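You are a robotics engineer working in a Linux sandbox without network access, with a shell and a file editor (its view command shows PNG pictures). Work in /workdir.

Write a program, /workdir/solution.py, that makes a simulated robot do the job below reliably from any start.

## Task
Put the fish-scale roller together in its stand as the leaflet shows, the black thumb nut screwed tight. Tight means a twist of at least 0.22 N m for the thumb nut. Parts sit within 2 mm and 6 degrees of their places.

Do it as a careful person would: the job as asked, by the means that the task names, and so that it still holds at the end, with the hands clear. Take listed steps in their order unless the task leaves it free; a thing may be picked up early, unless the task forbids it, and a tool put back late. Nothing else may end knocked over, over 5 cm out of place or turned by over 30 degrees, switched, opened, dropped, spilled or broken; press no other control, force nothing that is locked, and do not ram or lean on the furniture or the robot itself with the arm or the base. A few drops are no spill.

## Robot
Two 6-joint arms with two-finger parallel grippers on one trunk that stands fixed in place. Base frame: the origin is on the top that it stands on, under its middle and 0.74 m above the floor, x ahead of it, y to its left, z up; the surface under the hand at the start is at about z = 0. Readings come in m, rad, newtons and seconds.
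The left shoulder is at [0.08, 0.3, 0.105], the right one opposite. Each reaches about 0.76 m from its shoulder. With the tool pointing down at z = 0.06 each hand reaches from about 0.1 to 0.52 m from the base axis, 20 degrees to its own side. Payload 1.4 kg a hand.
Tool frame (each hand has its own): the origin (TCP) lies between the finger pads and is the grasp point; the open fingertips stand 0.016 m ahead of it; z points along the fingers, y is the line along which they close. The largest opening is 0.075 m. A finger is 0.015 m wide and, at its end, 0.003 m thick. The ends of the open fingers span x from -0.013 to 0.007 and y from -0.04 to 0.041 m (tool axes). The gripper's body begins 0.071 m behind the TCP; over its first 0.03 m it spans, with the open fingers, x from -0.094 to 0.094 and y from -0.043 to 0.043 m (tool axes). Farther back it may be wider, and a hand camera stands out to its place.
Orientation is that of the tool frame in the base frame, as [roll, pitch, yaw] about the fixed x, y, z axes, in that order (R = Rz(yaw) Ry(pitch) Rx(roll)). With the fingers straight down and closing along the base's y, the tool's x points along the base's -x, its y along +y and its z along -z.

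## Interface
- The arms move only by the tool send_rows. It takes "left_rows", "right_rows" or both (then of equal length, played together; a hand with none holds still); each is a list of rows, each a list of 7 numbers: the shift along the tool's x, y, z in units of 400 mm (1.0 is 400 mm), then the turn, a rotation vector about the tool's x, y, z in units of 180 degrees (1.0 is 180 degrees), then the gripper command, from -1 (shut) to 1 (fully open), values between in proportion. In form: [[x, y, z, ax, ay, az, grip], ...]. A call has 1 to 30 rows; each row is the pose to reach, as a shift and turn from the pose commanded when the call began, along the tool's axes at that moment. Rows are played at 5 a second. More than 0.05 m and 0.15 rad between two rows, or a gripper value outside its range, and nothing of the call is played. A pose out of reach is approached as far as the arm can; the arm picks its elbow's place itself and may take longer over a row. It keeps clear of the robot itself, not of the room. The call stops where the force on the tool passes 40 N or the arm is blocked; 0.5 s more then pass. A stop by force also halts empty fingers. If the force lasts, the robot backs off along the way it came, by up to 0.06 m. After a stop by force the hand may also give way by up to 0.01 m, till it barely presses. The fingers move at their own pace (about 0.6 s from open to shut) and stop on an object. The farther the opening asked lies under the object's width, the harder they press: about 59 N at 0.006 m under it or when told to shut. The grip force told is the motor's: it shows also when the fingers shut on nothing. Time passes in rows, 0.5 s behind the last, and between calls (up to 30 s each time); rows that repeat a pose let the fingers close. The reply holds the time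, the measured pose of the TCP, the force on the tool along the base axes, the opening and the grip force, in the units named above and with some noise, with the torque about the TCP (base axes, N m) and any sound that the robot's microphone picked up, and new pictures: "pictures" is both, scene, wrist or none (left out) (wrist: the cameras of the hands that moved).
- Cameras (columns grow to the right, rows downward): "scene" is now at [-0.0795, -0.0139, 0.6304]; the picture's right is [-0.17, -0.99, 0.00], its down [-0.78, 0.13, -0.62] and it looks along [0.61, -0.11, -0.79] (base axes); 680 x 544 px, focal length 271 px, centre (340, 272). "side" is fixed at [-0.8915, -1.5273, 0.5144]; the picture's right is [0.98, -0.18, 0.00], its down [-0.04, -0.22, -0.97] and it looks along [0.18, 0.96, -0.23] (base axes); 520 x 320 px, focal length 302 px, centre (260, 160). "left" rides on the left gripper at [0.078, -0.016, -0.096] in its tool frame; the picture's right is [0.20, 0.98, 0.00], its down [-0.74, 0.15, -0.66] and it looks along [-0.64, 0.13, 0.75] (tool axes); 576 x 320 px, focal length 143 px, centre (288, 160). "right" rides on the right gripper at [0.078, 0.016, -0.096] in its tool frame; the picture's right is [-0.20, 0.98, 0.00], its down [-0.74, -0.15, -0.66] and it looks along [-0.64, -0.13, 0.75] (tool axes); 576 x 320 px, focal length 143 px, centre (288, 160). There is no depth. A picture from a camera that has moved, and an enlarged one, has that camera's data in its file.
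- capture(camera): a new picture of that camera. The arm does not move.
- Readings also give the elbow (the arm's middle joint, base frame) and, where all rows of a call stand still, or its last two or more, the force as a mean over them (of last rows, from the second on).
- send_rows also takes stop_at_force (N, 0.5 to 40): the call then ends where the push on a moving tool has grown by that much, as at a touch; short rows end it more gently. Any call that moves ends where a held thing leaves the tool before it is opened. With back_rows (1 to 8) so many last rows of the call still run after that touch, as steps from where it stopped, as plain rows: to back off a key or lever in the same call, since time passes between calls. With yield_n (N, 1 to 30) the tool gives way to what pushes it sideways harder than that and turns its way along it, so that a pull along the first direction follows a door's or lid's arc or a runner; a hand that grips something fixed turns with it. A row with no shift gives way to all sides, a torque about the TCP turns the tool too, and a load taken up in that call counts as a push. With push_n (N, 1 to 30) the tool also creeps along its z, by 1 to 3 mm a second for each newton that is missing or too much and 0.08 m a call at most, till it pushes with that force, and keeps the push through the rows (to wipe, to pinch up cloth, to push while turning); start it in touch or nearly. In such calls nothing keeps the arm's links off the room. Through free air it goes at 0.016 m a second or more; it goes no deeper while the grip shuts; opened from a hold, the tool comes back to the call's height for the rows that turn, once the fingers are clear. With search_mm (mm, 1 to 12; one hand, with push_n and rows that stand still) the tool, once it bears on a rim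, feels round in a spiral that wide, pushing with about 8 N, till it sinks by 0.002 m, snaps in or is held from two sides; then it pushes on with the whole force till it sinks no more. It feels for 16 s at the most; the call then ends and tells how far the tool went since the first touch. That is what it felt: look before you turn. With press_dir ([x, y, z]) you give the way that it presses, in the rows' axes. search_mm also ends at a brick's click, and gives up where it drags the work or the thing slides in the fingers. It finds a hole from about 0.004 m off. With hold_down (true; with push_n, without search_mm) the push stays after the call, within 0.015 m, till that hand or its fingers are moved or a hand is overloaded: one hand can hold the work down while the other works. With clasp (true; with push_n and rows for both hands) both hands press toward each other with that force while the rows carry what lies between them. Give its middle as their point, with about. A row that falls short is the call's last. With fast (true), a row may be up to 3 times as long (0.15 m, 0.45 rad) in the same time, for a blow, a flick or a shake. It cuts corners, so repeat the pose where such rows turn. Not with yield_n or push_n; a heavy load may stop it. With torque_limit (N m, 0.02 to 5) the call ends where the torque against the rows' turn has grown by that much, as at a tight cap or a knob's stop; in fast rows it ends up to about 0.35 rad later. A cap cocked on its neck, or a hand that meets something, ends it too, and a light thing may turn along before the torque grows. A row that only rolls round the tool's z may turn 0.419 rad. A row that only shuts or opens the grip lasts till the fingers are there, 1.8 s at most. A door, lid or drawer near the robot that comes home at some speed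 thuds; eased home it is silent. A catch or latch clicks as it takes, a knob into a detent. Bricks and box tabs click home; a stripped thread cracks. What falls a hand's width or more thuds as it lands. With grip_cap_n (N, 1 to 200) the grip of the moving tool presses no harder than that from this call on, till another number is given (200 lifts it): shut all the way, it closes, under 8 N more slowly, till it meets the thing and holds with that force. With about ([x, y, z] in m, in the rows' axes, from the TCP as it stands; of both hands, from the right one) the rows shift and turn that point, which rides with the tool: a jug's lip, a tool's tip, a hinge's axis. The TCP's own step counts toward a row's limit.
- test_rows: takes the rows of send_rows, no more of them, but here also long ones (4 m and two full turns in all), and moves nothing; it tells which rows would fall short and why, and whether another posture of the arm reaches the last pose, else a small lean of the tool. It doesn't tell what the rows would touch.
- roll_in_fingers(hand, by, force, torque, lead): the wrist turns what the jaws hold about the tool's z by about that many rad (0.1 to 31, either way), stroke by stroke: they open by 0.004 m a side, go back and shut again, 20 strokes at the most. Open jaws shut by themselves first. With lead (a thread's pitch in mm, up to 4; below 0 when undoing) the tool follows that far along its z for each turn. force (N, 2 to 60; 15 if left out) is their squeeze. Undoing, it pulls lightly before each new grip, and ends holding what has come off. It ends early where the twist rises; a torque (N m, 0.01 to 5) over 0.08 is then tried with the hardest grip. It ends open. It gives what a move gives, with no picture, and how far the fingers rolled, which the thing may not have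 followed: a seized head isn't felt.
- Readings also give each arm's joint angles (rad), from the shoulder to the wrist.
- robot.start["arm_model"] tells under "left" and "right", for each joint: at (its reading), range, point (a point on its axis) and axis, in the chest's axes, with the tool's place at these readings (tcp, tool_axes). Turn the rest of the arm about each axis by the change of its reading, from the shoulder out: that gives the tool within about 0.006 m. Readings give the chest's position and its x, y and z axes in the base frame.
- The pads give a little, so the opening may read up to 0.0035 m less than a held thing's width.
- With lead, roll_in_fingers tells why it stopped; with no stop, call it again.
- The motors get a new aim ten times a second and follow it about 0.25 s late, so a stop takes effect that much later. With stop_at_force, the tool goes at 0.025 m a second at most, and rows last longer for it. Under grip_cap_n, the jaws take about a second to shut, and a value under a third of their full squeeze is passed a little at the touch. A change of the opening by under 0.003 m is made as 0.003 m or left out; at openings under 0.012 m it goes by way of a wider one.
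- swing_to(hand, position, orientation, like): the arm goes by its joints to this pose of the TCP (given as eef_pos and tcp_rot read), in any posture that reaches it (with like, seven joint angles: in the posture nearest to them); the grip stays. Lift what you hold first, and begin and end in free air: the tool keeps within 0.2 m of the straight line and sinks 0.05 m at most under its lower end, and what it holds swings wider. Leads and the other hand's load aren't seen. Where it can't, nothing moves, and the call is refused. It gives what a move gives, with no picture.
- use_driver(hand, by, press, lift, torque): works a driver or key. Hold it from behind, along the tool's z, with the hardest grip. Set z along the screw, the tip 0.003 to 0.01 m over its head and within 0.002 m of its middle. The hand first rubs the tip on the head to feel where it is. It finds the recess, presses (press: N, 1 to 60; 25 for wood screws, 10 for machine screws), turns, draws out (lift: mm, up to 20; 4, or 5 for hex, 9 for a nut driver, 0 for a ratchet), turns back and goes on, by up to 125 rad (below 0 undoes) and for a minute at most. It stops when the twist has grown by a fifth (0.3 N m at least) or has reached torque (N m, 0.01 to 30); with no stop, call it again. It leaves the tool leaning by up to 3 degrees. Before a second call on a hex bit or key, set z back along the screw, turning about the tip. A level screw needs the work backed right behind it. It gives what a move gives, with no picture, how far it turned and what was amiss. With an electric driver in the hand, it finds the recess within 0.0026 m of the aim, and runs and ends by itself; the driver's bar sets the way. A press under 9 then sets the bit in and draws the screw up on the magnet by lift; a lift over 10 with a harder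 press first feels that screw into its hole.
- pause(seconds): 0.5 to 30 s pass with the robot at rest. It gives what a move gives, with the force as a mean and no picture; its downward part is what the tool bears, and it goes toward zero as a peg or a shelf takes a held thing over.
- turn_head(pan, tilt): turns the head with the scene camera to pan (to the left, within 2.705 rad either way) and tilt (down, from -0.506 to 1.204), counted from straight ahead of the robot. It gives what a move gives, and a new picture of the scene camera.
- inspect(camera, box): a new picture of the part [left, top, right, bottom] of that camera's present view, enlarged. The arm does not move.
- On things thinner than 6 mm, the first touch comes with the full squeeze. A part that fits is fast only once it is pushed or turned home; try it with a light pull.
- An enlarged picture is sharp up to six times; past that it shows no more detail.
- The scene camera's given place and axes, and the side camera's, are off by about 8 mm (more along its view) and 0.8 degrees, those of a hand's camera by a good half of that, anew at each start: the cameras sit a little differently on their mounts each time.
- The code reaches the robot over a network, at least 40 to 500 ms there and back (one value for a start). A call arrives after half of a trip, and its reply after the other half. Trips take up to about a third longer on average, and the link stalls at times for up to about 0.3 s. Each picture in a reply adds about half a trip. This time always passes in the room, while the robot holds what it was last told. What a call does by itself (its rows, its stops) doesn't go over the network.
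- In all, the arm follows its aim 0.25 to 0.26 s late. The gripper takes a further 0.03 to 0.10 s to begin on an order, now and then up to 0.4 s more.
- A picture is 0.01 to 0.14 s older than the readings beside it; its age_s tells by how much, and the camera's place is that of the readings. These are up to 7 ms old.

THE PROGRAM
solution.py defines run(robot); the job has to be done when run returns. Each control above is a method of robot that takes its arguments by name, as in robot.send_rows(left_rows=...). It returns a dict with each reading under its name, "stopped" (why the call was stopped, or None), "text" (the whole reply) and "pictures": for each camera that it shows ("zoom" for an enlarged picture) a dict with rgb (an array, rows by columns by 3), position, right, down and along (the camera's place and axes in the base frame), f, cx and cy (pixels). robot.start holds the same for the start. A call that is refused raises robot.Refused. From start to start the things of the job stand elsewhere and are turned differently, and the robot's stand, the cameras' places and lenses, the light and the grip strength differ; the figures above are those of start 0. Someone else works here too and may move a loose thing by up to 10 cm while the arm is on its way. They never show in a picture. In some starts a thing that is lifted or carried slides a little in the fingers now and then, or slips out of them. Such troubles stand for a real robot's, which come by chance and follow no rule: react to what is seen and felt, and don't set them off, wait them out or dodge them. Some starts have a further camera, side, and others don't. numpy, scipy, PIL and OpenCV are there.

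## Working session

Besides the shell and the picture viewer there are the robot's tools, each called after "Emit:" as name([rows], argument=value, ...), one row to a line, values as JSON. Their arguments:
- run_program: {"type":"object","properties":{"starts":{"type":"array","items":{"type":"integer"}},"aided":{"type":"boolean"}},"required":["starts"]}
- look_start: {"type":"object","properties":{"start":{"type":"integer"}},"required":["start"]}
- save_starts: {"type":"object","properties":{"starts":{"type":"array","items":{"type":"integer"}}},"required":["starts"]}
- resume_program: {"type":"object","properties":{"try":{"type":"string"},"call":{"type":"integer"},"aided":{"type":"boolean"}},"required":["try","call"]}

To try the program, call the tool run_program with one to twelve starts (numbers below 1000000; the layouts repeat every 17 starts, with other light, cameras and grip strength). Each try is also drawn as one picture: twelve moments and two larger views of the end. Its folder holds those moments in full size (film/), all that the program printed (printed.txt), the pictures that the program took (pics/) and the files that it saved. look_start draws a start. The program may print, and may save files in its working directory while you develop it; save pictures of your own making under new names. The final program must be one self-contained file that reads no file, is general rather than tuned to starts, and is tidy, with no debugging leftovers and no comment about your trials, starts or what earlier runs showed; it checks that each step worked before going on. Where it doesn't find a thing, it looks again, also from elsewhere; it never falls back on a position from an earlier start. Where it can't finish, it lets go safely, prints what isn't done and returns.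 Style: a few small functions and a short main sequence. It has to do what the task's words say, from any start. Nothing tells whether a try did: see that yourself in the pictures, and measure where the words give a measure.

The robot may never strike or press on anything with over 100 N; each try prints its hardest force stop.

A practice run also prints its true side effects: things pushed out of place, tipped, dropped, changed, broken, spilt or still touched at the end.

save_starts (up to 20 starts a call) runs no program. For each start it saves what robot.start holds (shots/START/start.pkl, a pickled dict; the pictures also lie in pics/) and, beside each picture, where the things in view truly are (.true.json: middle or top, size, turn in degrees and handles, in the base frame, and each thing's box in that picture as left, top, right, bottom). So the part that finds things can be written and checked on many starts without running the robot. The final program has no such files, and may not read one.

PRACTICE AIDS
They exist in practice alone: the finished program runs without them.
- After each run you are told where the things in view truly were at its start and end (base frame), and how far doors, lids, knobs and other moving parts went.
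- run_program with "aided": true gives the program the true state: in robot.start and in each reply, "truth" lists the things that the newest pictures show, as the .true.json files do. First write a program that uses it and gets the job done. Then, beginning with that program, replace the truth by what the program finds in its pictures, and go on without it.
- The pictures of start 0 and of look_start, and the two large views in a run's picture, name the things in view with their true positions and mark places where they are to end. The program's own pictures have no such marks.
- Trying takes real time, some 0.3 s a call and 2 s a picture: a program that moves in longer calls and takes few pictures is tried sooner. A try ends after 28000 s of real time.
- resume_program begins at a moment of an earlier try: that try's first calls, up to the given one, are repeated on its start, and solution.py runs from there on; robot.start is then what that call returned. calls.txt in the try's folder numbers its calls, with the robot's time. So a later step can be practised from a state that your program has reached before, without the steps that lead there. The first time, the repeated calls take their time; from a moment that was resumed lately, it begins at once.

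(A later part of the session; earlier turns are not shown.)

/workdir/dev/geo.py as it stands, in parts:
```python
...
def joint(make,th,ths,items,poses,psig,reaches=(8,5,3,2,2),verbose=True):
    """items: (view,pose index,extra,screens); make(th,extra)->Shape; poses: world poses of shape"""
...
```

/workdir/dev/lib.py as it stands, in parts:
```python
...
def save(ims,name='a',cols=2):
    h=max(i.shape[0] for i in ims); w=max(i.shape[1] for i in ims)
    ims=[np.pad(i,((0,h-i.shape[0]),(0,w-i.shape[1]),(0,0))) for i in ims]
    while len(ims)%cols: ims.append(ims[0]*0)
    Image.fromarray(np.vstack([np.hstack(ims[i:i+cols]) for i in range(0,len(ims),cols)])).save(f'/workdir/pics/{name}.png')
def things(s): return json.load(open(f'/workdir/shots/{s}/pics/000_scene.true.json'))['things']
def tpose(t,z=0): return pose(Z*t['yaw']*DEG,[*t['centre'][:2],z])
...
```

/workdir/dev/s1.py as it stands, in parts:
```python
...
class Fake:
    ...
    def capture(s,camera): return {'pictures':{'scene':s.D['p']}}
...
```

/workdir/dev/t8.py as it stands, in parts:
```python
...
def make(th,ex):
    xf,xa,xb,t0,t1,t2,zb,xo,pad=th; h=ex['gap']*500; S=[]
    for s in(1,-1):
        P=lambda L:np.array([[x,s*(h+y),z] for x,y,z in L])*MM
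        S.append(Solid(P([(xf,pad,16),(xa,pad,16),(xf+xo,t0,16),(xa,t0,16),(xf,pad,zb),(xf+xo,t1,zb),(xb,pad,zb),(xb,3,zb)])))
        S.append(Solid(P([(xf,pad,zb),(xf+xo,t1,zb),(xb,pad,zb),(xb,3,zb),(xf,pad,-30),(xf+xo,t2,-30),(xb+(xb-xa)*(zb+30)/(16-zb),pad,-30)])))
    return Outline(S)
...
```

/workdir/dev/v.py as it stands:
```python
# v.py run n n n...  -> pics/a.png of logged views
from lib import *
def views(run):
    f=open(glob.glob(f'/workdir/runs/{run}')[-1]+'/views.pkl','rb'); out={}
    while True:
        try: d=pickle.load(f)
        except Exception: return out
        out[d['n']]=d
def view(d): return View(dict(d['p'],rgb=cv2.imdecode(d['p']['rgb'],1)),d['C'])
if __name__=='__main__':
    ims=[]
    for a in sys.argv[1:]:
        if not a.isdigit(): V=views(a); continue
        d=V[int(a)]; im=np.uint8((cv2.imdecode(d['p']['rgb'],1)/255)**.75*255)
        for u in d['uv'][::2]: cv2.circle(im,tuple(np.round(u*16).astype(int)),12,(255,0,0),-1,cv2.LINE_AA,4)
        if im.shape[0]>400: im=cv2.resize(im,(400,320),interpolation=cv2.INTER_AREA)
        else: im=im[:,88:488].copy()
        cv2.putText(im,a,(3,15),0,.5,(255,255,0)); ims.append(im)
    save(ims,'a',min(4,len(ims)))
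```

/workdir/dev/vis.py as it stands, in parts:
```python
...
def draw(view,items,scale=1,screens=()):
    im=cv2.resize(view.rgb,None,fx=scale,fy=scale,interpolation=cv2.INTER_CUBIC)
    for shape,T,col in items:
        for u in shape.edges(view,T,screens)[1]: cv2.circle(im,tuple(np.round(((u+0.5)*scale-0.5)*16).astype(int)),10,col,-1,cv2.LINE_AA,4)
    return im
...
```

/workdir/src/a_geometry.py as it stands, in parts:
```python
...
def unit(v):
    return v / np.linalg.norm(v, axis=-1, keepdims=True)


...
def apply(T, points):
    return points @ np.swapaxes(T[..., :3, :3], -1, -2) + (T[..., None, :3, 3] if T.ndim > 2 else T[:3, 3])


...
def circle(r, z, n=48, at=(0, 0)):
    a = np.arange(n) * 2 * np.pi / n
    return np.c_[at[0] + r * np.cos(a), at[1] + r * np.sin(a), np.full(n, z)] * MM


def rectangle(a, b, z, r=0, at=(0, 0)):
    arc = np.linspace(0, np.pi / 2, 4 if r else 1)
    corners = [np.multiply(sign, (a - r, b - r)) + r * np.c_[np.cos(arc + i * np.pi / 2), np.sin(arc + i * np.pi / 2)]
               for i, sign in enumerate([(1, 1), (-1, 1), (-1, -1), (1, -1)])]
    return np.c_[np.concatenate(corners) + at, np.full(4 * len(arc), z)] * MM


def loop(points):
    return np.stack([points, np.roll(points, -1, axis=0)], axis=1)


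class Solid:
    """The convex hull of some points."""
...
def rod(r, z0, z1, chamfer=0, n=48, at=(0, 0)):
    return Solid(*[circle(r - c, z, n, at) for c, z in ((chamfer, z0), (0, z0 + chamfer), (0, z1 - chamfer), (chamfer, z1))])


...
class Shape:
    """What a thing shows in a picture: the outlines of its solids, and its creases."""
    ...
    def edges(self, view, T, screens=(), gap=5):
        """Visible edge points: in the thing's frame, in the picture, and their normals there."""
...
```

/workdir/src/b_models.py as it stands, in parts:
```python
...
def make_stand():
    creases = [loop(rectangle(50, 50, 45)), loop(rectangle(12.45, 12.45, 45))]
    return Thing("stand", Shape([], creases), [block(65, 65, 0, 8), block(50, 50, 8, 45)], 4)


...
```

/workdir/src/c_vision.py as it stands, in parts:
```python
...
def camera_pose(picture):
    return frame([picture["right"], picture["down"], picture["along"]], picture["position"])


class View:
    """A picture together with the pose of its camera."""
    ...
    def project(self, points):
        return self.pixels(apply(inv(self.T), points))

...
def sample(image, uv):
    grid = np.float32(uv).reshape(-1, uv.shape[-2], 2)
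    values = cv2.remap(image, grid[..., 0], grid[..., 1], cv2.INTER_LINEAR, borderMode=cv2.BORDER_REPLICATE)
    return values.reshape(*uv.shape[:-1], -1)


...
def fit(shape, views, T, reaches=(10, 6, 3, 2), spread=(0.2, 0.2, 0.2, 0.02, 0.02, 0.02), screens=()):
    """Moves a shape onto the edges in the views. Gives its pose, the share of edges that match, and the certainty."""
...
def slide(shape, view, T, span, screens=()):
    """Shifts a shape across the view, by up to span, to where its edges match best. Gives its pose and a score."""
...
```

```bash
cd /workdir && cat $(ls -d runs/* | tail -1)/dbg.txt | sed 's/  */ /g' | head -120
```

```text
 measure stand scene 1.00 1.00 [-0.09 -0.2 0.95 -1.58 -0.61 2.76] #1 t6
 measure pan scene 0.78 1.00 [ 0.4 0.02 -0.34 -1.06 -0.8 0.65] #2 t12
 measure leaflet scene 0.56 1.00 [-0.25 -0.03 0.01 0.31 -3.93 4.71] #3 t26
search handle scene [ 459. -201. 20.] 0.9
sight scene 1.0 [-0.09 -0.05 -0.03 0.05 -0.08 0. ]
sight left 0.98 [-2.13 -0.62 2.32 -5.15 2.12 2.58]
sight left 0.98 [-0.58 -0.27 0.22 1.28 -7.27 3.94]
sight left 1.0 [0.57 0.07 0.45 3.12 2.15 0.49]
sight left 0.87 [ 1.46 -1.47 0.61 -2.92 1.93 4.06]
sight left 1.0 [ 0.37 0.31 -0.22 -0. 1.01 -0.18]
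sight left 1.0 [-0.19 0.11 0.26 0.69 0.13 -0.76]
sight left 0.99 [ 0.48 0.3 -0.22 -0.65 1.73 -0.21]
sight left 1.0 [ 0.02 0.19 0.13 0.26 0.16 -1.25]
sight right 0.59 [ -0.48 0.26 3.51 -16.09 -5.56 -25.38]
sight right 1.0 [ 1.98 -5.41 2.68 15.54 21.2 20.78]
sight right 0.92 [ 0.42 -0.35 1.45 -3.08 12.07 9.2 ]
sight right 0.99 [ 0.33 0.57 0.42 -1.27 2.27 1.01]
sight right 0.98 [-0.6 -0.09 0.08 -1.24 -3.35 -3.24]
sight right 1.0 [ 0. 0.04 -0.23 -0.05 -0.23 0.3 ]
sight right 0.82 [ -2.34 -0.37 0.09 -5.96 -10.61 7.26]
sight right 1.0 [-0.18 -0.21 0.23 -1.24 1.57 -1.09]
calibrated 144.94456680779942 15 [260.06 155. 0. ] 
[-4.82 -6.36 -3.65 -3.48 3.18 0.29] 
[ -5.15 9.64 8.8 14.83 -1.73 -49.84 1.41 -18.04 0.03 2.37 -5.48 -2.32 -0.85 3.91 1.69 4.64 1.49 2.88] 
[-13.09 1.15 -2.97 58.02 -48.56 64.33 -8.83 -24.44 -0.08 6.73 -3.44 -10.31 -7.53 -3. 2.23 -3.76 -1.99 2.21]
 measure pan scene 0.79 0.96 [ 0.24 0.11 -0.37 -0.58 0.62 -1.06] #4 t83
 measure leaflet scene 0.55 1.00 [-0.3 0.04 -0.05 0.43 -3.11 3.57] #5 t97
search handle scene [ 447. -189. 20.] 0.91
search lower stitch disc scene [ 333. -171. 20.] 0.9
search narrow spacer scene [252. -72. 20.] 0.98
search scale drum scene [ 138. -189. 20.] 0.96
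search wide spacer scene [711. 201. 20.] 0.69
search upper stitch disc scene [318. -63. 20.] 0.91
search thumb nut scene [738. -42. 20.] 0.64
 measure handle scene 0.91 1.00 [ 0.05 0.01 0.03 0. 0.02 -0.02] #6 t111
plan handle left 0.65 pick 0.31/0.02 band 0 lean 60 open 0.056
plan handle right 0.57 pick 0.28/0.02 band 0 lean 60 open 0.056
 measure handle right 0.91 0.99 [ 0.11 -0.04 0.33 3.77 6.58 -0.26] #7 t116
 down [-0.79 0.04 -0.96 2.17 2.9 2.44] [0.7 0.2 0.4]
 measure handle right 0.92 0.99 [-0.09 0.35 -2.08 -1.33 -2.65 1.13] #8 t119
 down [-0.16 0.22 0.11 3.11 0.91 0.59] [-0.3 -0.4 -1.6]
 measure handle right 0.86 0.99 [ 0.56 1.01 -0.43 0.6 1.2 -0.21] #9 t121
 down [ 0.11 -0.29 0.09 -1.8 -0.78 -0.53] [-1.2 -1.1 -1.2]
 gripped 0.0311 0.032 [-0.5 -0.8 0.8] 39.7
 measure handle right 0.85 0.94 [ 1.02 -0.3 0.3 0.14 0.1 0.47] #10 t133
 measure handle right 0.86 0.94 [-0.24 -0.54 -0.34 -0.13 0.05 0. ] #11 t139
 measure stand right 0.97 0.79 [-0.27 -0.38 0.28 1.2 0.53 -1.06] #12 t140
 line up [ 0.98 0.56 -0.73 -6.56 3.79 8. ] [ 0.4 1.2 -0.8]
 measure handle right 0.84 0.93 [-0.02 0.04 0.01 -0.01 0.01 0.01] #13 t144
 measure stand right 0.96 0.79 [-0.19 -0.37 0.34 1.91 0.78 -0.92] #14 t145
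 line up [ 0.06 0.02 -0.34 0.08 -0.5 -0.73] [0.7 0.7 0.4]
 measure handle right 0.81 0.77 [ 0.03 0.06 -0.46 -0.26 0.1 -0.07] #15 t151
 insert 0.019 [-0.34 -0.4 -0.19 2.43 -0.52 21.68] [ 0.4 0. -2.2]
 measure handle right 0.78 0.70 [-0.11 0.15 0.37 0.08 -0.28 0.22] #16 t159
 insert 0.0015 [-0.56 -0.42 0.31 2.81 -1.92 5.88] [1.5 2.7 0.2]
 measure lower stitch disc scene 0.91 0.94 [ 0.04 0.01 -0.27 -0.1 0.06 0.14] #17 t169
plan lower stitch disc left 1.42 pick 0.66/0.33 band 0 lean 40 open 0.071
plan lower stitch disc right 1.13 pick 0.46/0.15 band 0 lean 40 open 0.071
 measure lower stitch disc right 0.86 1.00 [ 0.53 0.01 0.8 -4.19 5.69 3.99] #18 t174
 down [-0.69 -0.35 -0.62 0.1 2.36 4.17] [ 1.9 -0.2 1.2]
 measure lower stitch disc right 0.85 1.00 [-0.18 0.07 0.2 0.02 -0.34 -0.76] #19 t176
 down [-0.22 -0.02 0.05 1.21 2.27 0.51] [-3.1 0.9 -1.4]
 measure lower stitch disc right 0.76 1.00 [ 0.18 0.12 1.82 0.71 -1.1 0.11] #20 t179
 down [ 0.09 0.09 0.05 -0.7 -1.65 -0.1 ] [-0.9 -0.7 -0.8]
 gripped 0.046 0.047200000000000006 [2. 0. 0.6] 40.0
 measure lower stitch disc right 0.83 0.83 [-0.11 -0.16 0.88 1.56 0.73 0.82] #21 t192
 measure lower stitch disc right 0.78 0.83 [-0.02 0.03 0.59 0.07 0.07 -0.08] #22 t202
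 measure handle right 0.87 1.00 [-0.04 -0.68 -0.06 -1.34 2.34 -1.19] #23 t203
 line up [-1.73 0.79 0. 2.38 -0.93 9.04] [-2.4 -2.8 -2.2]
 measure lower stitch disc right 0.78 0.83 [-0.01 0.01 1.68 0. 0.08 -0.01] #24 t208
 measure handle right 0.90 0.96 [-0.03 0.12 -0.11 -0.95 -0.94 -0.51] #25 t209
 line up [ 0.08 0.03 0. -1.31 0.84 0.68] [-1.7 -0.6 -0.5]
 measure lower stitch disc right 0.76 0.83 [ 0.01 0.02 -0.3 0.02 0.07 -0.01] #26 t213
 measure handle right 0.88 0.95 [ 0.04 0.12 -0.09 -0.06 -0.99 0.57] #27 t214
 line up [ 0.31 -0.06 0. -1.44 0.8 -0.86] [-1.8 -3.7 -3.9]
 measure lower stitch disc right 0.80 0.83 [ 0. -0.02 -0.29 -0.02 -0.06 0.01] #28 t219
 measure handle right 0.91 0.96 [ 0.04 -0.01 -0.12 0.31 0.63 -0.05] #29 t220
 line up [-0.09 0.11 0. -0.89 -0.61 0.38] [-0.3 0.6 0.4]
 measure lower stitch disc right 0.77 0.83 [-0.01 0.02 0.33 -0.01 -0.06 0.01] #30 t224
 measure handle right 0.87 0.95 [-0.05 -0.19 -0.05 -0.36 -0.21 0.52] #31 t225
 line up [-0.16 -0.26 0. 0.73 -0.25 0.07] [ 0.3 -1.1 -0.3]
 measure lower stitch disc right 0.82 0.62 [ 0.03 -0.03 1.35 0.03 0.29 -0.05] #32 t238
 insert 0.06200000000000001 [ 0.15 0.06 1.48 -0.1 0.44 63.7 ] [1.7 5.4 2.9]
 measure lower stitch disc right 0.84 0.64 [-0.04 0.02 0.28 -0.2 -0.6 0.11] #33 t255
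 insert 0.0015 [-0.15 0.03 0.09 0.41 -1.48 1.57] [-1.5 -1.4 -1.4]
 measure narrow spacer scene 0.97 0.99 [ 0.01 -0.08 -0.37 0.14 -0.27 -0.15] #34 t263
plan narrow spacer left 1.22 pick 0.10/0.05 band 0 lean 30 open 0.058
plan narrow spacer right 1.27 pick 0.17/0.04 band 0 lean 40 open 0.058
 measure narrow spacer left 0.89 1.00 [-0.15 -0.07 -0.65 0.5 -0.99 0.54] #35 t268
 down [-0.94 0.41 0.1 3.95 1.51 6.38] [ 0.2 -3.2 1.3]
 measure narrow spacer left 0.82 1.00 [ 0.12 -0.04 -1.95 0.94 0.12 0.01] #36 t271
 down [ 0.23 -0.36 0.08 -1.19 -1.75 -0.75] [-0.4 0.1 -0.4]
 measure narrow spacer left 0.82 1.00 [-0.18 0.12 -1.37 0.43 -0.44 0.66] #37 t274
 down [-0.15 0.11 -0.07 1.21 1.11 0.28] [ 0.4 -0.6 -0.7]
 gripped 0.033 0.034 [-0.1 1. -0.4] 39.9
 measure narrow spacer left 0.80 0.75 [-0.08 0.02 -0.16 2.38 0.1 -0.41] #38 t283
 measure narrow spacer left 0.81 0.75 [ 0.02 0.05 0.9 -0.03 -0.01 -0.02] #39 t289
 measure handle left 0.88 0.94 [ 1.16 0.58 0.2 -2.24 0.52 1.38] #40 t289
 line up [-0.07 0.04 0. -2.39 3.07 7.98] [-0.6 -0.6 0.8]
 measure narrow spacer left 0.79 0.74 [-0.03 -0.01 0.5 0.02 -0.05 -0.02] #41 t293
 measure handle left 0.85 0.93 [ 0.12 -0.05 0.1 -0.37 0.75 -0.44] #42 t293
 line up [-0.18 -0.18 0. -0.14 0.15 0.31] [-0.8 0.7 -0.8]
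 measure narrow spacer left 1.00 0.52 [ 0.05 0.07 0.77 -0.07 0.13 0.04] #43 t299
 insert 0.054000000000000006 [ 0.08 0.18 1.09 0.32 0.47 54.11] [ 2. -0.5 0.5]
 measure narrow spacer left 0.99 0.52 [-0.05 -0.02 -0.48 0.03 -0.11 -0.05] #44 t308
 insert 0.009000000000000001 [-0.1 -0.13 -0.61 -0.42 -0.45 9.72] [-0.7 0.9 -0.9]
 measure scale drum scene 0.98 1.00 [ 0.2 -0.94 0.56 0.53 -0.57 -0.05] #45 t314
plan scale drum left 0.68 pick 0.30/0.06 band 0 lean 50 open 0.069
plan scale drum right inf pick inf/0.38 band 0 lean -130 open 0.069
 measure scale drum left 0.92 1.00 [ 0.78 -1.44 -0.2 -1.02 4.28 0.58] #46 t319
 down [ 0.36 -0.31 0.69 -2.2 0.57 5.29] [-1.3 3.2 -0.3]
 measure scale drum left 0.88 0.99 [-0.09 0.07 -0.97 -1.1 -1.16 -0.42] #47 t323
 down [-0.31 -0.19 0.02 -1.12 2.12 -0.43] [0.4 1. 0.3]
 measure scale drum left 0.76 0.99 [ 0.47 -0.22 -0.98 -0.01 0.23 0.56] #48 t327
 down [ 0.18 0.12 -0.23 1.87 -1.11 1.67] [ 0.6 -2.9 -0.3]
 gripped 0.0433 0.045 [ 0.3 -1.8 0.3] 39.8
 measure scale drum left 0.80 0.72 [-0.77 -0.02 -1.75 -0.15 -1.17 -0.96] #49 t336
 measure scale drum left 0.78 0.71 [-0.04 0.01 -0.82 0.03 -0. -0.01] #50 t347
 measure handle left 0.92 1.00 [-0.15 0.35 0.47 0.53 0.36 -0.64] #51 t347
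 line up [-0.24 0.83 -0. -3.49 -2.55 8.18] [ 1.4 -0.5 0.8]
```

```bash
cd /workdir && tail -n +121 runs/014_start6/dbg.txt | sed 's/  */ /g'; ls runs/014_start6 runs/014_start6/film; cd dev; python3 v.py 014* 13 14 15 16 23 32 52 53 2>&1 | tail -1 || true; python3 v.py 014* 13 14 15 16 23 32 50 52
```

```text
 measure scale drum left 0.82 0.75 [-0.17 0.31 1.58 -1.8 -1.87 0.32] #52 t351
 measure handle left 0.93 0.98 [-0.04 0.14 0.07 -0.88 0.23 1.03] #53 t352
 line up [ 0.11 -0.06 -0. -1.99 0.04 -0.16] [ 1.2 -0.9 0.8]
 measure scale drum left 0.79 0.72 [ 0.15 -0.25 -0.38 1.86 1.79 -0.33] #54 t355
 measure handle left 0.91 0.98 [ 0. -0.08 0.27 0.25 0.41 -0.4 ] #55 t356
 line up [ 0.21 -0.13 -0. 1.68 1.62 -0.67] [ 1.3 0.8 -3.3]
 measure scale drum left 0.80 0.71 [ 0.02 -0.04 -1.45 -0.01 0.02 0.01] #56 t359
 measure handle left 0.91 0.98 [ 0.1 0.02 0.27 0.06 0.09 -0.06] #57 t359
 line up [ 0.06 -0.09 0. 0.04 1.27 -1.02] [ 0.1 1. -2.2]
 measure scale drum left 0.80 0.73 [-0.18 0.24 1.23 -1.75 -1.97 0.35] #58 t363
 measure handle left 0.91 0.98 [ 0.07 -0.02 0.45 0.49 -0.46 -0.3 ] #59 t363
 line up [-0.21 0. 0. -0.92 -4.38 1.46] [-1.4 -1.6 -0.2]
 measure scale drum left 0.69 0.73 [ 0.46 -0.95 -0.45 -0.03 -0. 0.37] #60 t376
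 insert 0.04400000000000001 [ 1.26 -5.06 0.16 8.97 2.5 61.43] [-0.5 0.8 4.2]
 measure scale drum left 0.51 0.64 [-8.15 13.59 -0.28 1.22 1.94 1.73] #61 t399
runs/014_start6:
calls.txt
dbg.txt
film
film.png
m
pics
printed.txt
solution.py
views.pkl

runs/014_start6/film:
00_0s.png
01_15s.png
02_49s.png
03_80s.png
04_102s.png
05_121s.png
06_132s.png
07_191s.png
08_237s.png
09_297s.png
10_421s.png
11_465s.png
```

View /workdir/pics/a.png

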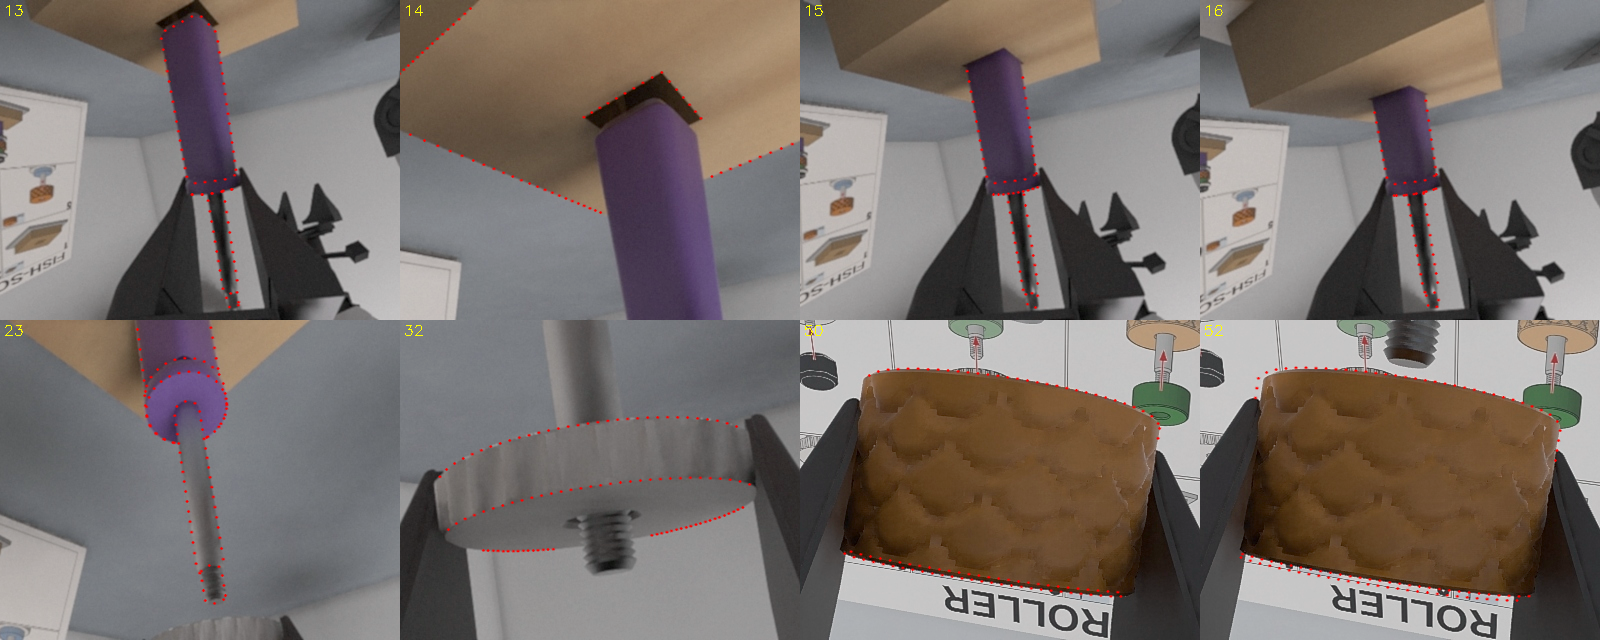

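View /workdir/runs/014_start6/film.png

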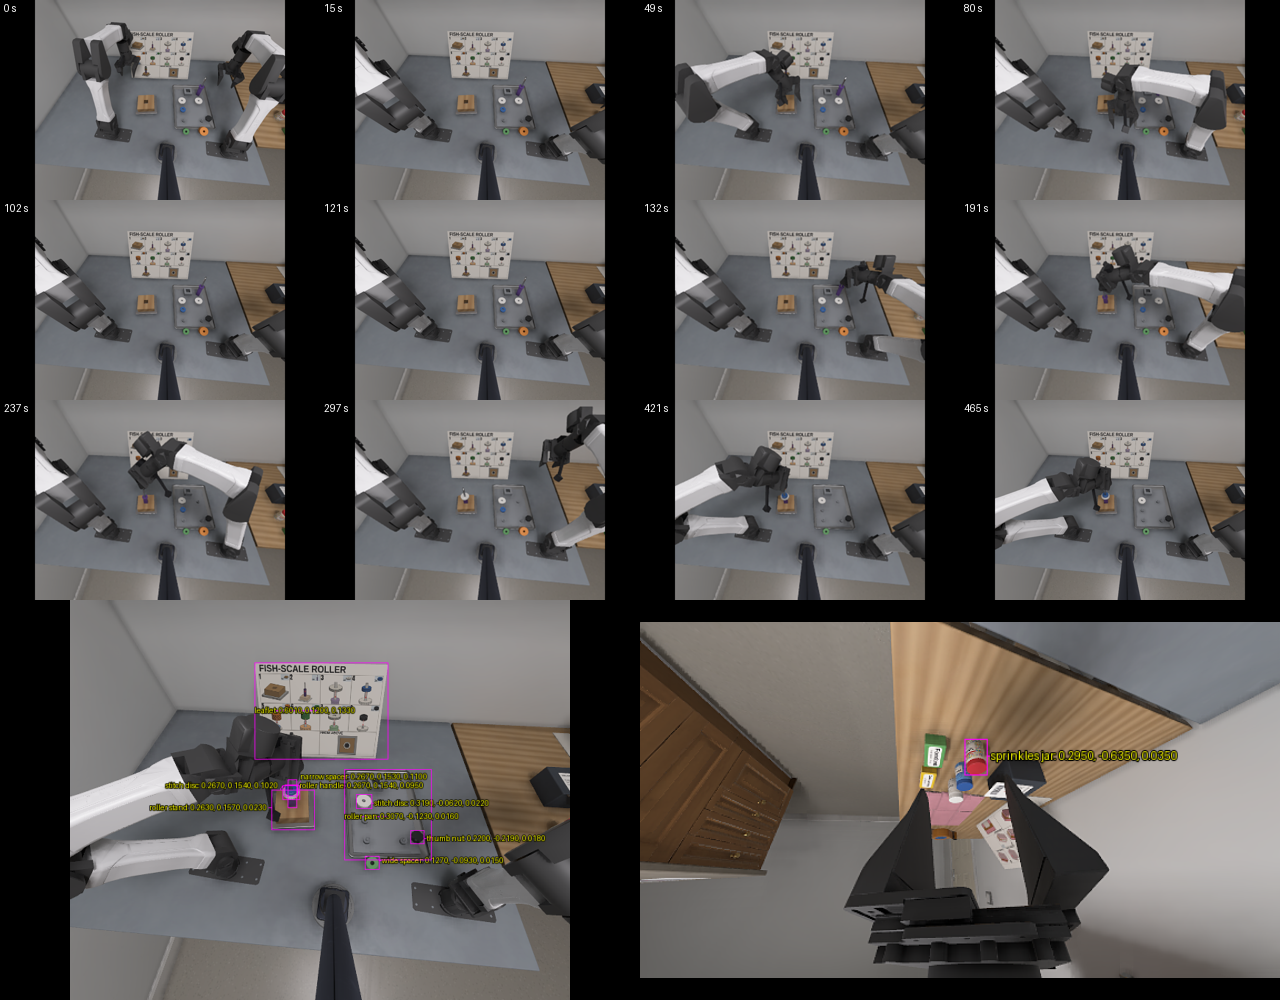

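```bash
cd /workdir && grep -n inspect runs/014_start6/calls.txt | awk '$2>195 && $2<300' | tr '\n' ';' | cut -c1-500; cat > solution.py <<'E'
def run(robot):
    r=robot.capture(camera='scene')
    for t in r['truth']:
        if t['name'] in('roller stand','roller handle'): print(t)
E
```

```text
143:143 201.8 s inspect;148:148 209.0 s inspect;151:151 214.0 s inspect;154:154 218.8 s inspect;163:163 232.1 s inspect;168:168 240.8 s inspect;169:169 241.2 s inspect;172:172 245.4 s inspect;173:173 245.7 s inspect;176:176 249.5 s inspect;177:177 249.9 s inspect;180:180 253.7 s inspect;181:181 254.1 s inspect;184:184 257.9 s inspect;185:185 258.3 s inspect;192:192 270.1 s inspect;199:199 284.6 s inspect;
```

Emit:
resume_program(try="014_start6", call=143, aided=true)

```text
start 6: the program ran to its end; ended at 202 s after 1 calls; force stops 0; side effects: none; picture: runs/015_start6/film.png
truly, at the start (base frame, m): roller stand middle [0.263, 0.157, 0.023], turned 11.0 degrees; roller handle middle [0.392, -0.167, 0.09], turned 62.0 degrees; stitch disc middle [0.332, -0.166, 0.022], turned -83.0 degrees; narrow spacer middle [0.254, -0.071, 0.023], turned -83.0 degrees; scale drum middle [0.139, -0.184, 0.022], turned 73.0 degrees; wide spacer middle [0.127, -0.093, 0.015], turned -122.0 degrees; stitch disc middle [0.318, -0.062, 0.022], turned -83.0 degrees; thumb nut middle [0.22, -0.22, 0.018], turned 64.0 degrees; roller pan middle [0.306, -0.124, 0.016], turned -83.0 degrees; leaflet middle [0.601, 0.12, 0.133], turned -84.0 degrees; sprinkles jar middle [0.295, -0.635, 0.035], turned -91.0 degrees
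truly, at the end (base frame, m): roller stand middle [0.263, 0.157, 0.023], turned 11.0 degrees; roller handle middle [0.263, 0.157, 0.094], turned 103.0 degrees; stitch disc middle [0.332, -0.166, 0.022], turned -83.0 degrees; narrow spacer middle [0.254, -0.071, 0.023], turned -83.0 degrees; scale drum middle [0.139, -0.184, 0.022], turned 73.0 degrees; wide spacer middle [0.127, -0.093, 0.015], turned -122.0 degrees; stitch disc middle [0.318, -0.062, 0.022], turned -83.0 degrees; thumb nut middle [0.22, -0.22, 0.018], turned 64.0 degrees; sprinkles jar middle [0.295, -0.635, 0.035], turned -91.0 degrees; roller pan middle [0.306, -0.124, 0.016], turned -83.0 degrees
{'name': 'roller stand', 'centre': [0.263, 0.157, 0.023], 'size': [0.13, 0.13, 0.045], 'yaw': 11.0, 'tilt': 0, 'foot_top_z': [0.0, 0.045]}
{'name': 'roller handle', 'centre': [0.263, 0.157, 0.094], 'size': [0.032, 0.032, 0.164], 'yaw': 103.0, 'tilt': 0, 'foot_top_z': [0.012, 0.176]}
```

```bash
cd /workdir/dev && cat > n1.py <<'E'
from s1 import *
ims=[]; st=make_stand(); best=[]
for s in (3,12):
  S=tpose([t for t in things(s) if t['name']=='roller stand'][0])
  for e in pickle.load(open(f'../runs/004_start{s}/log.pkl','rb')):
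    if e['tag']=='stand' and e['side']=='left':
        v=View(e['zoom'],camera_pose(e['zoom'])); best.append((unit(S[:3,3]-v.T[:3,3])[2],v,S))
for _,v,S in sorted(best,key=lambda b:b[0])[:3]:
    T,q,_=fit(st.shape,[v],slide(st.shape,v,S,.04)[0],(30,18,10,6,3,2)); u=v.project(apply(T,Z*.035)).astype(int); v.rgb=np.clip(v.rgb*2.5,0,1)
    im=draw(v,[(Shape([],[loop(rectangle(12.45,12.45,z))]),T,c) for z,c in((45,(255,0,0)),(12,(0,255,0)),(8,(0,0,255)))],5)
    ims.append(im[max(0,5*u[1]-200):5*u[1]+200,5*u[0]-200:5*u[0]+200]); print(q)
save(ims,'a',3)
E
python3 n1.py
```

```text
1.0
0.7261904761904762
0.9625
```

View /workdir/pics/a.png

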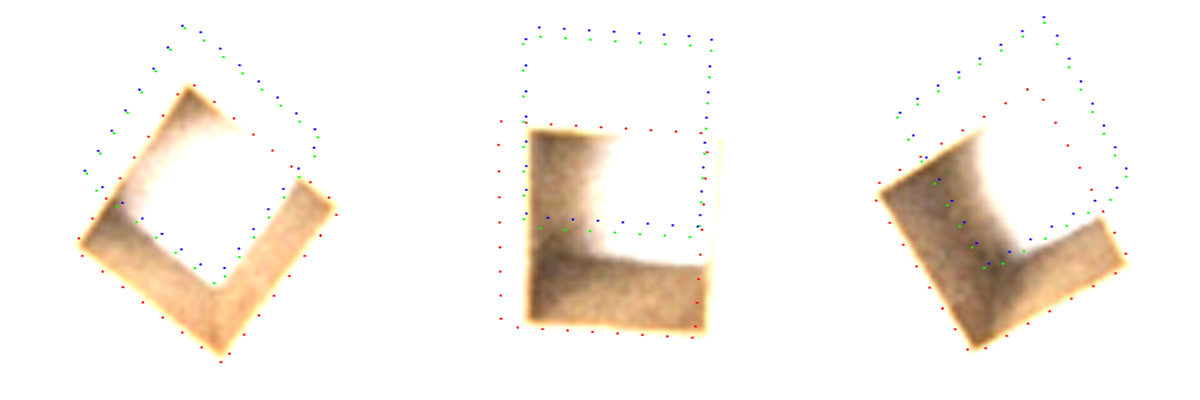

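```bash
cd /workdir/dev && cat >> n1.py <<'E'
for _,v,S in sorted(best,key=lambda b:b[0])[:6]:
    T,q,_=fit(st.shape,[v],slide(st.shape,v,S,.04)[0],(30,18,10,6,3,2)); sc=[]
    for z in np.arange(5,18,.5):
        P,uv,n=Shape([],[loop(rectangle(12.45,12.45,z))]).edges(v,T,gap=2); sc.append(np.linalg.norm(sample(v.lab,uv+.5*n)-sample(v.lab,uv-.5*n),axis=1).clip(0,6).mean())
    print(round(q,2),np.arange(5,18,.5)[np.argmax(sc)])
E
python3 n1.py | tail -6;  python3 v.py 014* 19 21 36 39 42 46 47 57
```

```text
1.0 12.5
0.73 17.5
0.96 15.0
1.0 11.5
0.68 12.0
0.67 13.0
```

View /workdir/pics/a.png

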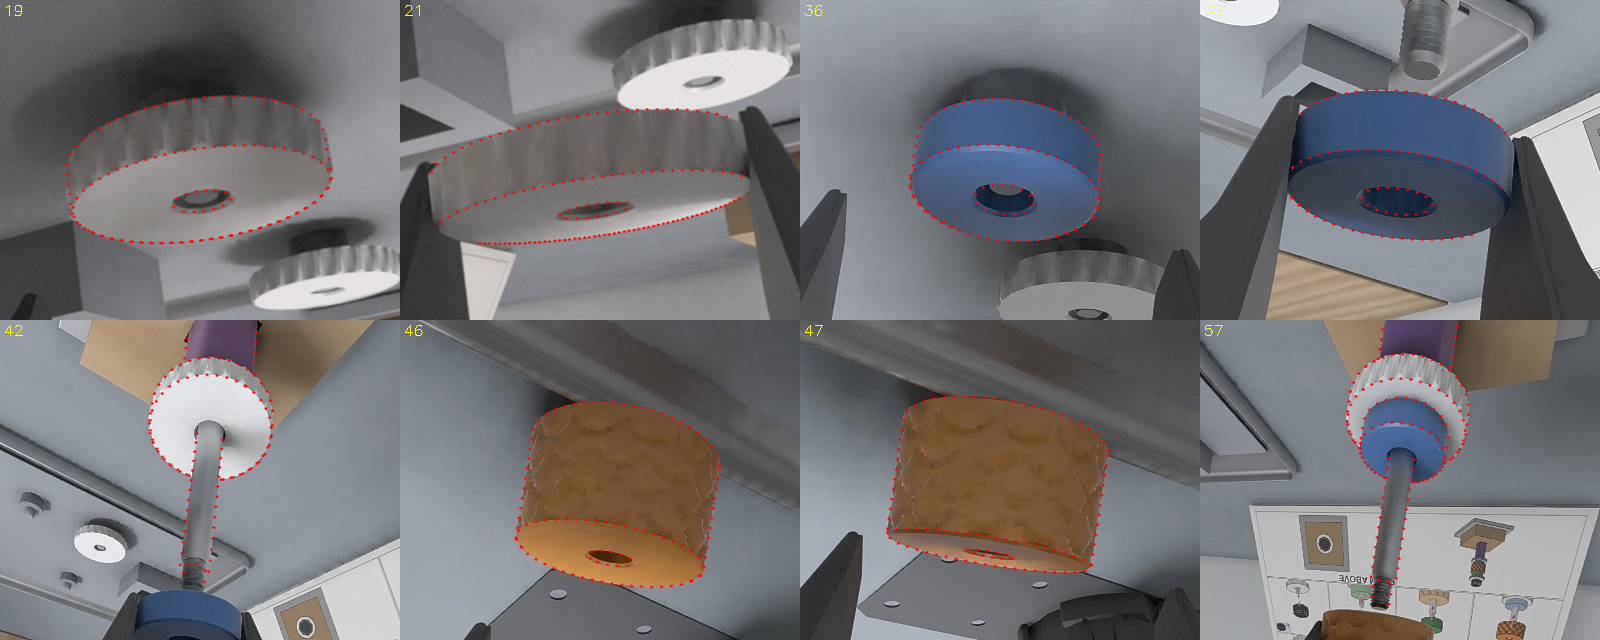

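```bash
cd /workdir/dev && cat > n3.py <<'E'
from v import *
V=views('014*')
def data(ns):
    return [(view(V[n]),k,[(Solid(p),P) for p,P in V[n]['screens']]) for k,n in enumerate(ns)],[V[n]['T'] for n in ns]
sig=[.2]*3+[.02]*3; ims=[]
def show(make,th,I,Q,ks):
    for k in ks:
        v=I[k][0]; v.rgb=v.rgb**.6; ims.append(draw(v,[(make(th),Q[k],(255,0,0))],1.4)[:,100:700])
def ring(h):
    def f(th):
        r,c,rc,zc,rh,zh=th; return Shape([rod(r,0,h,c)],[loop(circle(rc,h-zc)),loop(circle(rh,h-zh))])
    return f
for h,ns,th,sg in((8,[18,19,20,21,22],[23.6,.2,23.35,0,5.35,.2],[.3,.2,.3,.01,.3,.01]),(10,[35,36,37,38,39],[17,.7,17,.7,5.35,.2],[.01,.3,.01,.3,.3,.01]),(10,[35,36,37,38,39],[17,.7,16.3,0,6,0],[.01,.3,.3,.01,.3,.01]),(26,[46,47,48,49,50],[22.3,.3,22,0,5.35,.2],[.3,.3,.3,.01,.3,.01])):
    I,Q=data(ns); th,Q=joint(ring(h),th,sg,I,Q,sig,(5,3,2,2,2))
    if th[3]<.3: show(ring(h),th,I,Q,[3])
def handle(th):
    a,cr,c,z1,z2,rs,z3,rt,z4,ct=th; return Shape([Solid(rectangle(a-c,a-c,0,cr),rectangle(a,a,c,cr),rectangle(a,a,z1,cr)),rod(16,z1,z2),rod(rs,z2,z3,.5),rod(rt,z3,z4,ct)],[loop(circle(16,z2))])
I,Q=data([7,8,9,10,11,13,23,25,27]); th,Q=joint(handle,[12,3.5,1,78,84,5,152,3.75,164,.8],[.3,1,.5,1,1,.3,1,.3,.01,.3],I,Q,sig,(4,3,2,2,2))
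save(ims,'a',3)
E
python3 n3.py
```

```text
th [23.38, 0.2, 23.15, -0.0, 5.53, 0.2] 
sd [0.11, 0.08, 0.09, 0.01, 0.08, 0.01] 
inliers by group {0: 0.75, 1: 0.82, 2: 0.3}
th [17.0, 0.71, 17.0, 0.54, 5.64, 0.2] 
sd [0.01, 0.04, 0.01, 0.03, 0.05, 0.01] 
inliers by group {0: 0.86, 1: 0.8, 2: 0.47}
th [17.0, 0.6, 16.32, -0.0, 6.17, -0.0] 
sd [0.01, 0.06, 0.05, 0.01, 0.03, 0.01] 
inliers by group {0: 0.89, 1: 0.85, 2: 0.89}
th [22.49, 0.61, 21.84, -0.0, 5.41, 0.2] 
sd [0.05, 0.07, 0.1, 0.01, 0.19, 0.01] 
inliers by group {0: 0.91, 1: 0.94, 2: 0.46}
th [11.89, 3.89, 0.93, 78.29, 83.79, 4.93, 151.69, 3.6, 164.0, 0.68] 
sd [0.16, 0.52, 0.4, 0.35, 0.32, 0.04, 0.39, 0.11, 0.01, 0.26] 
inliers by group {0: 0.84, 1: 0.8, 2: 0.82, 3: 0.59, 4: 0.74}
```

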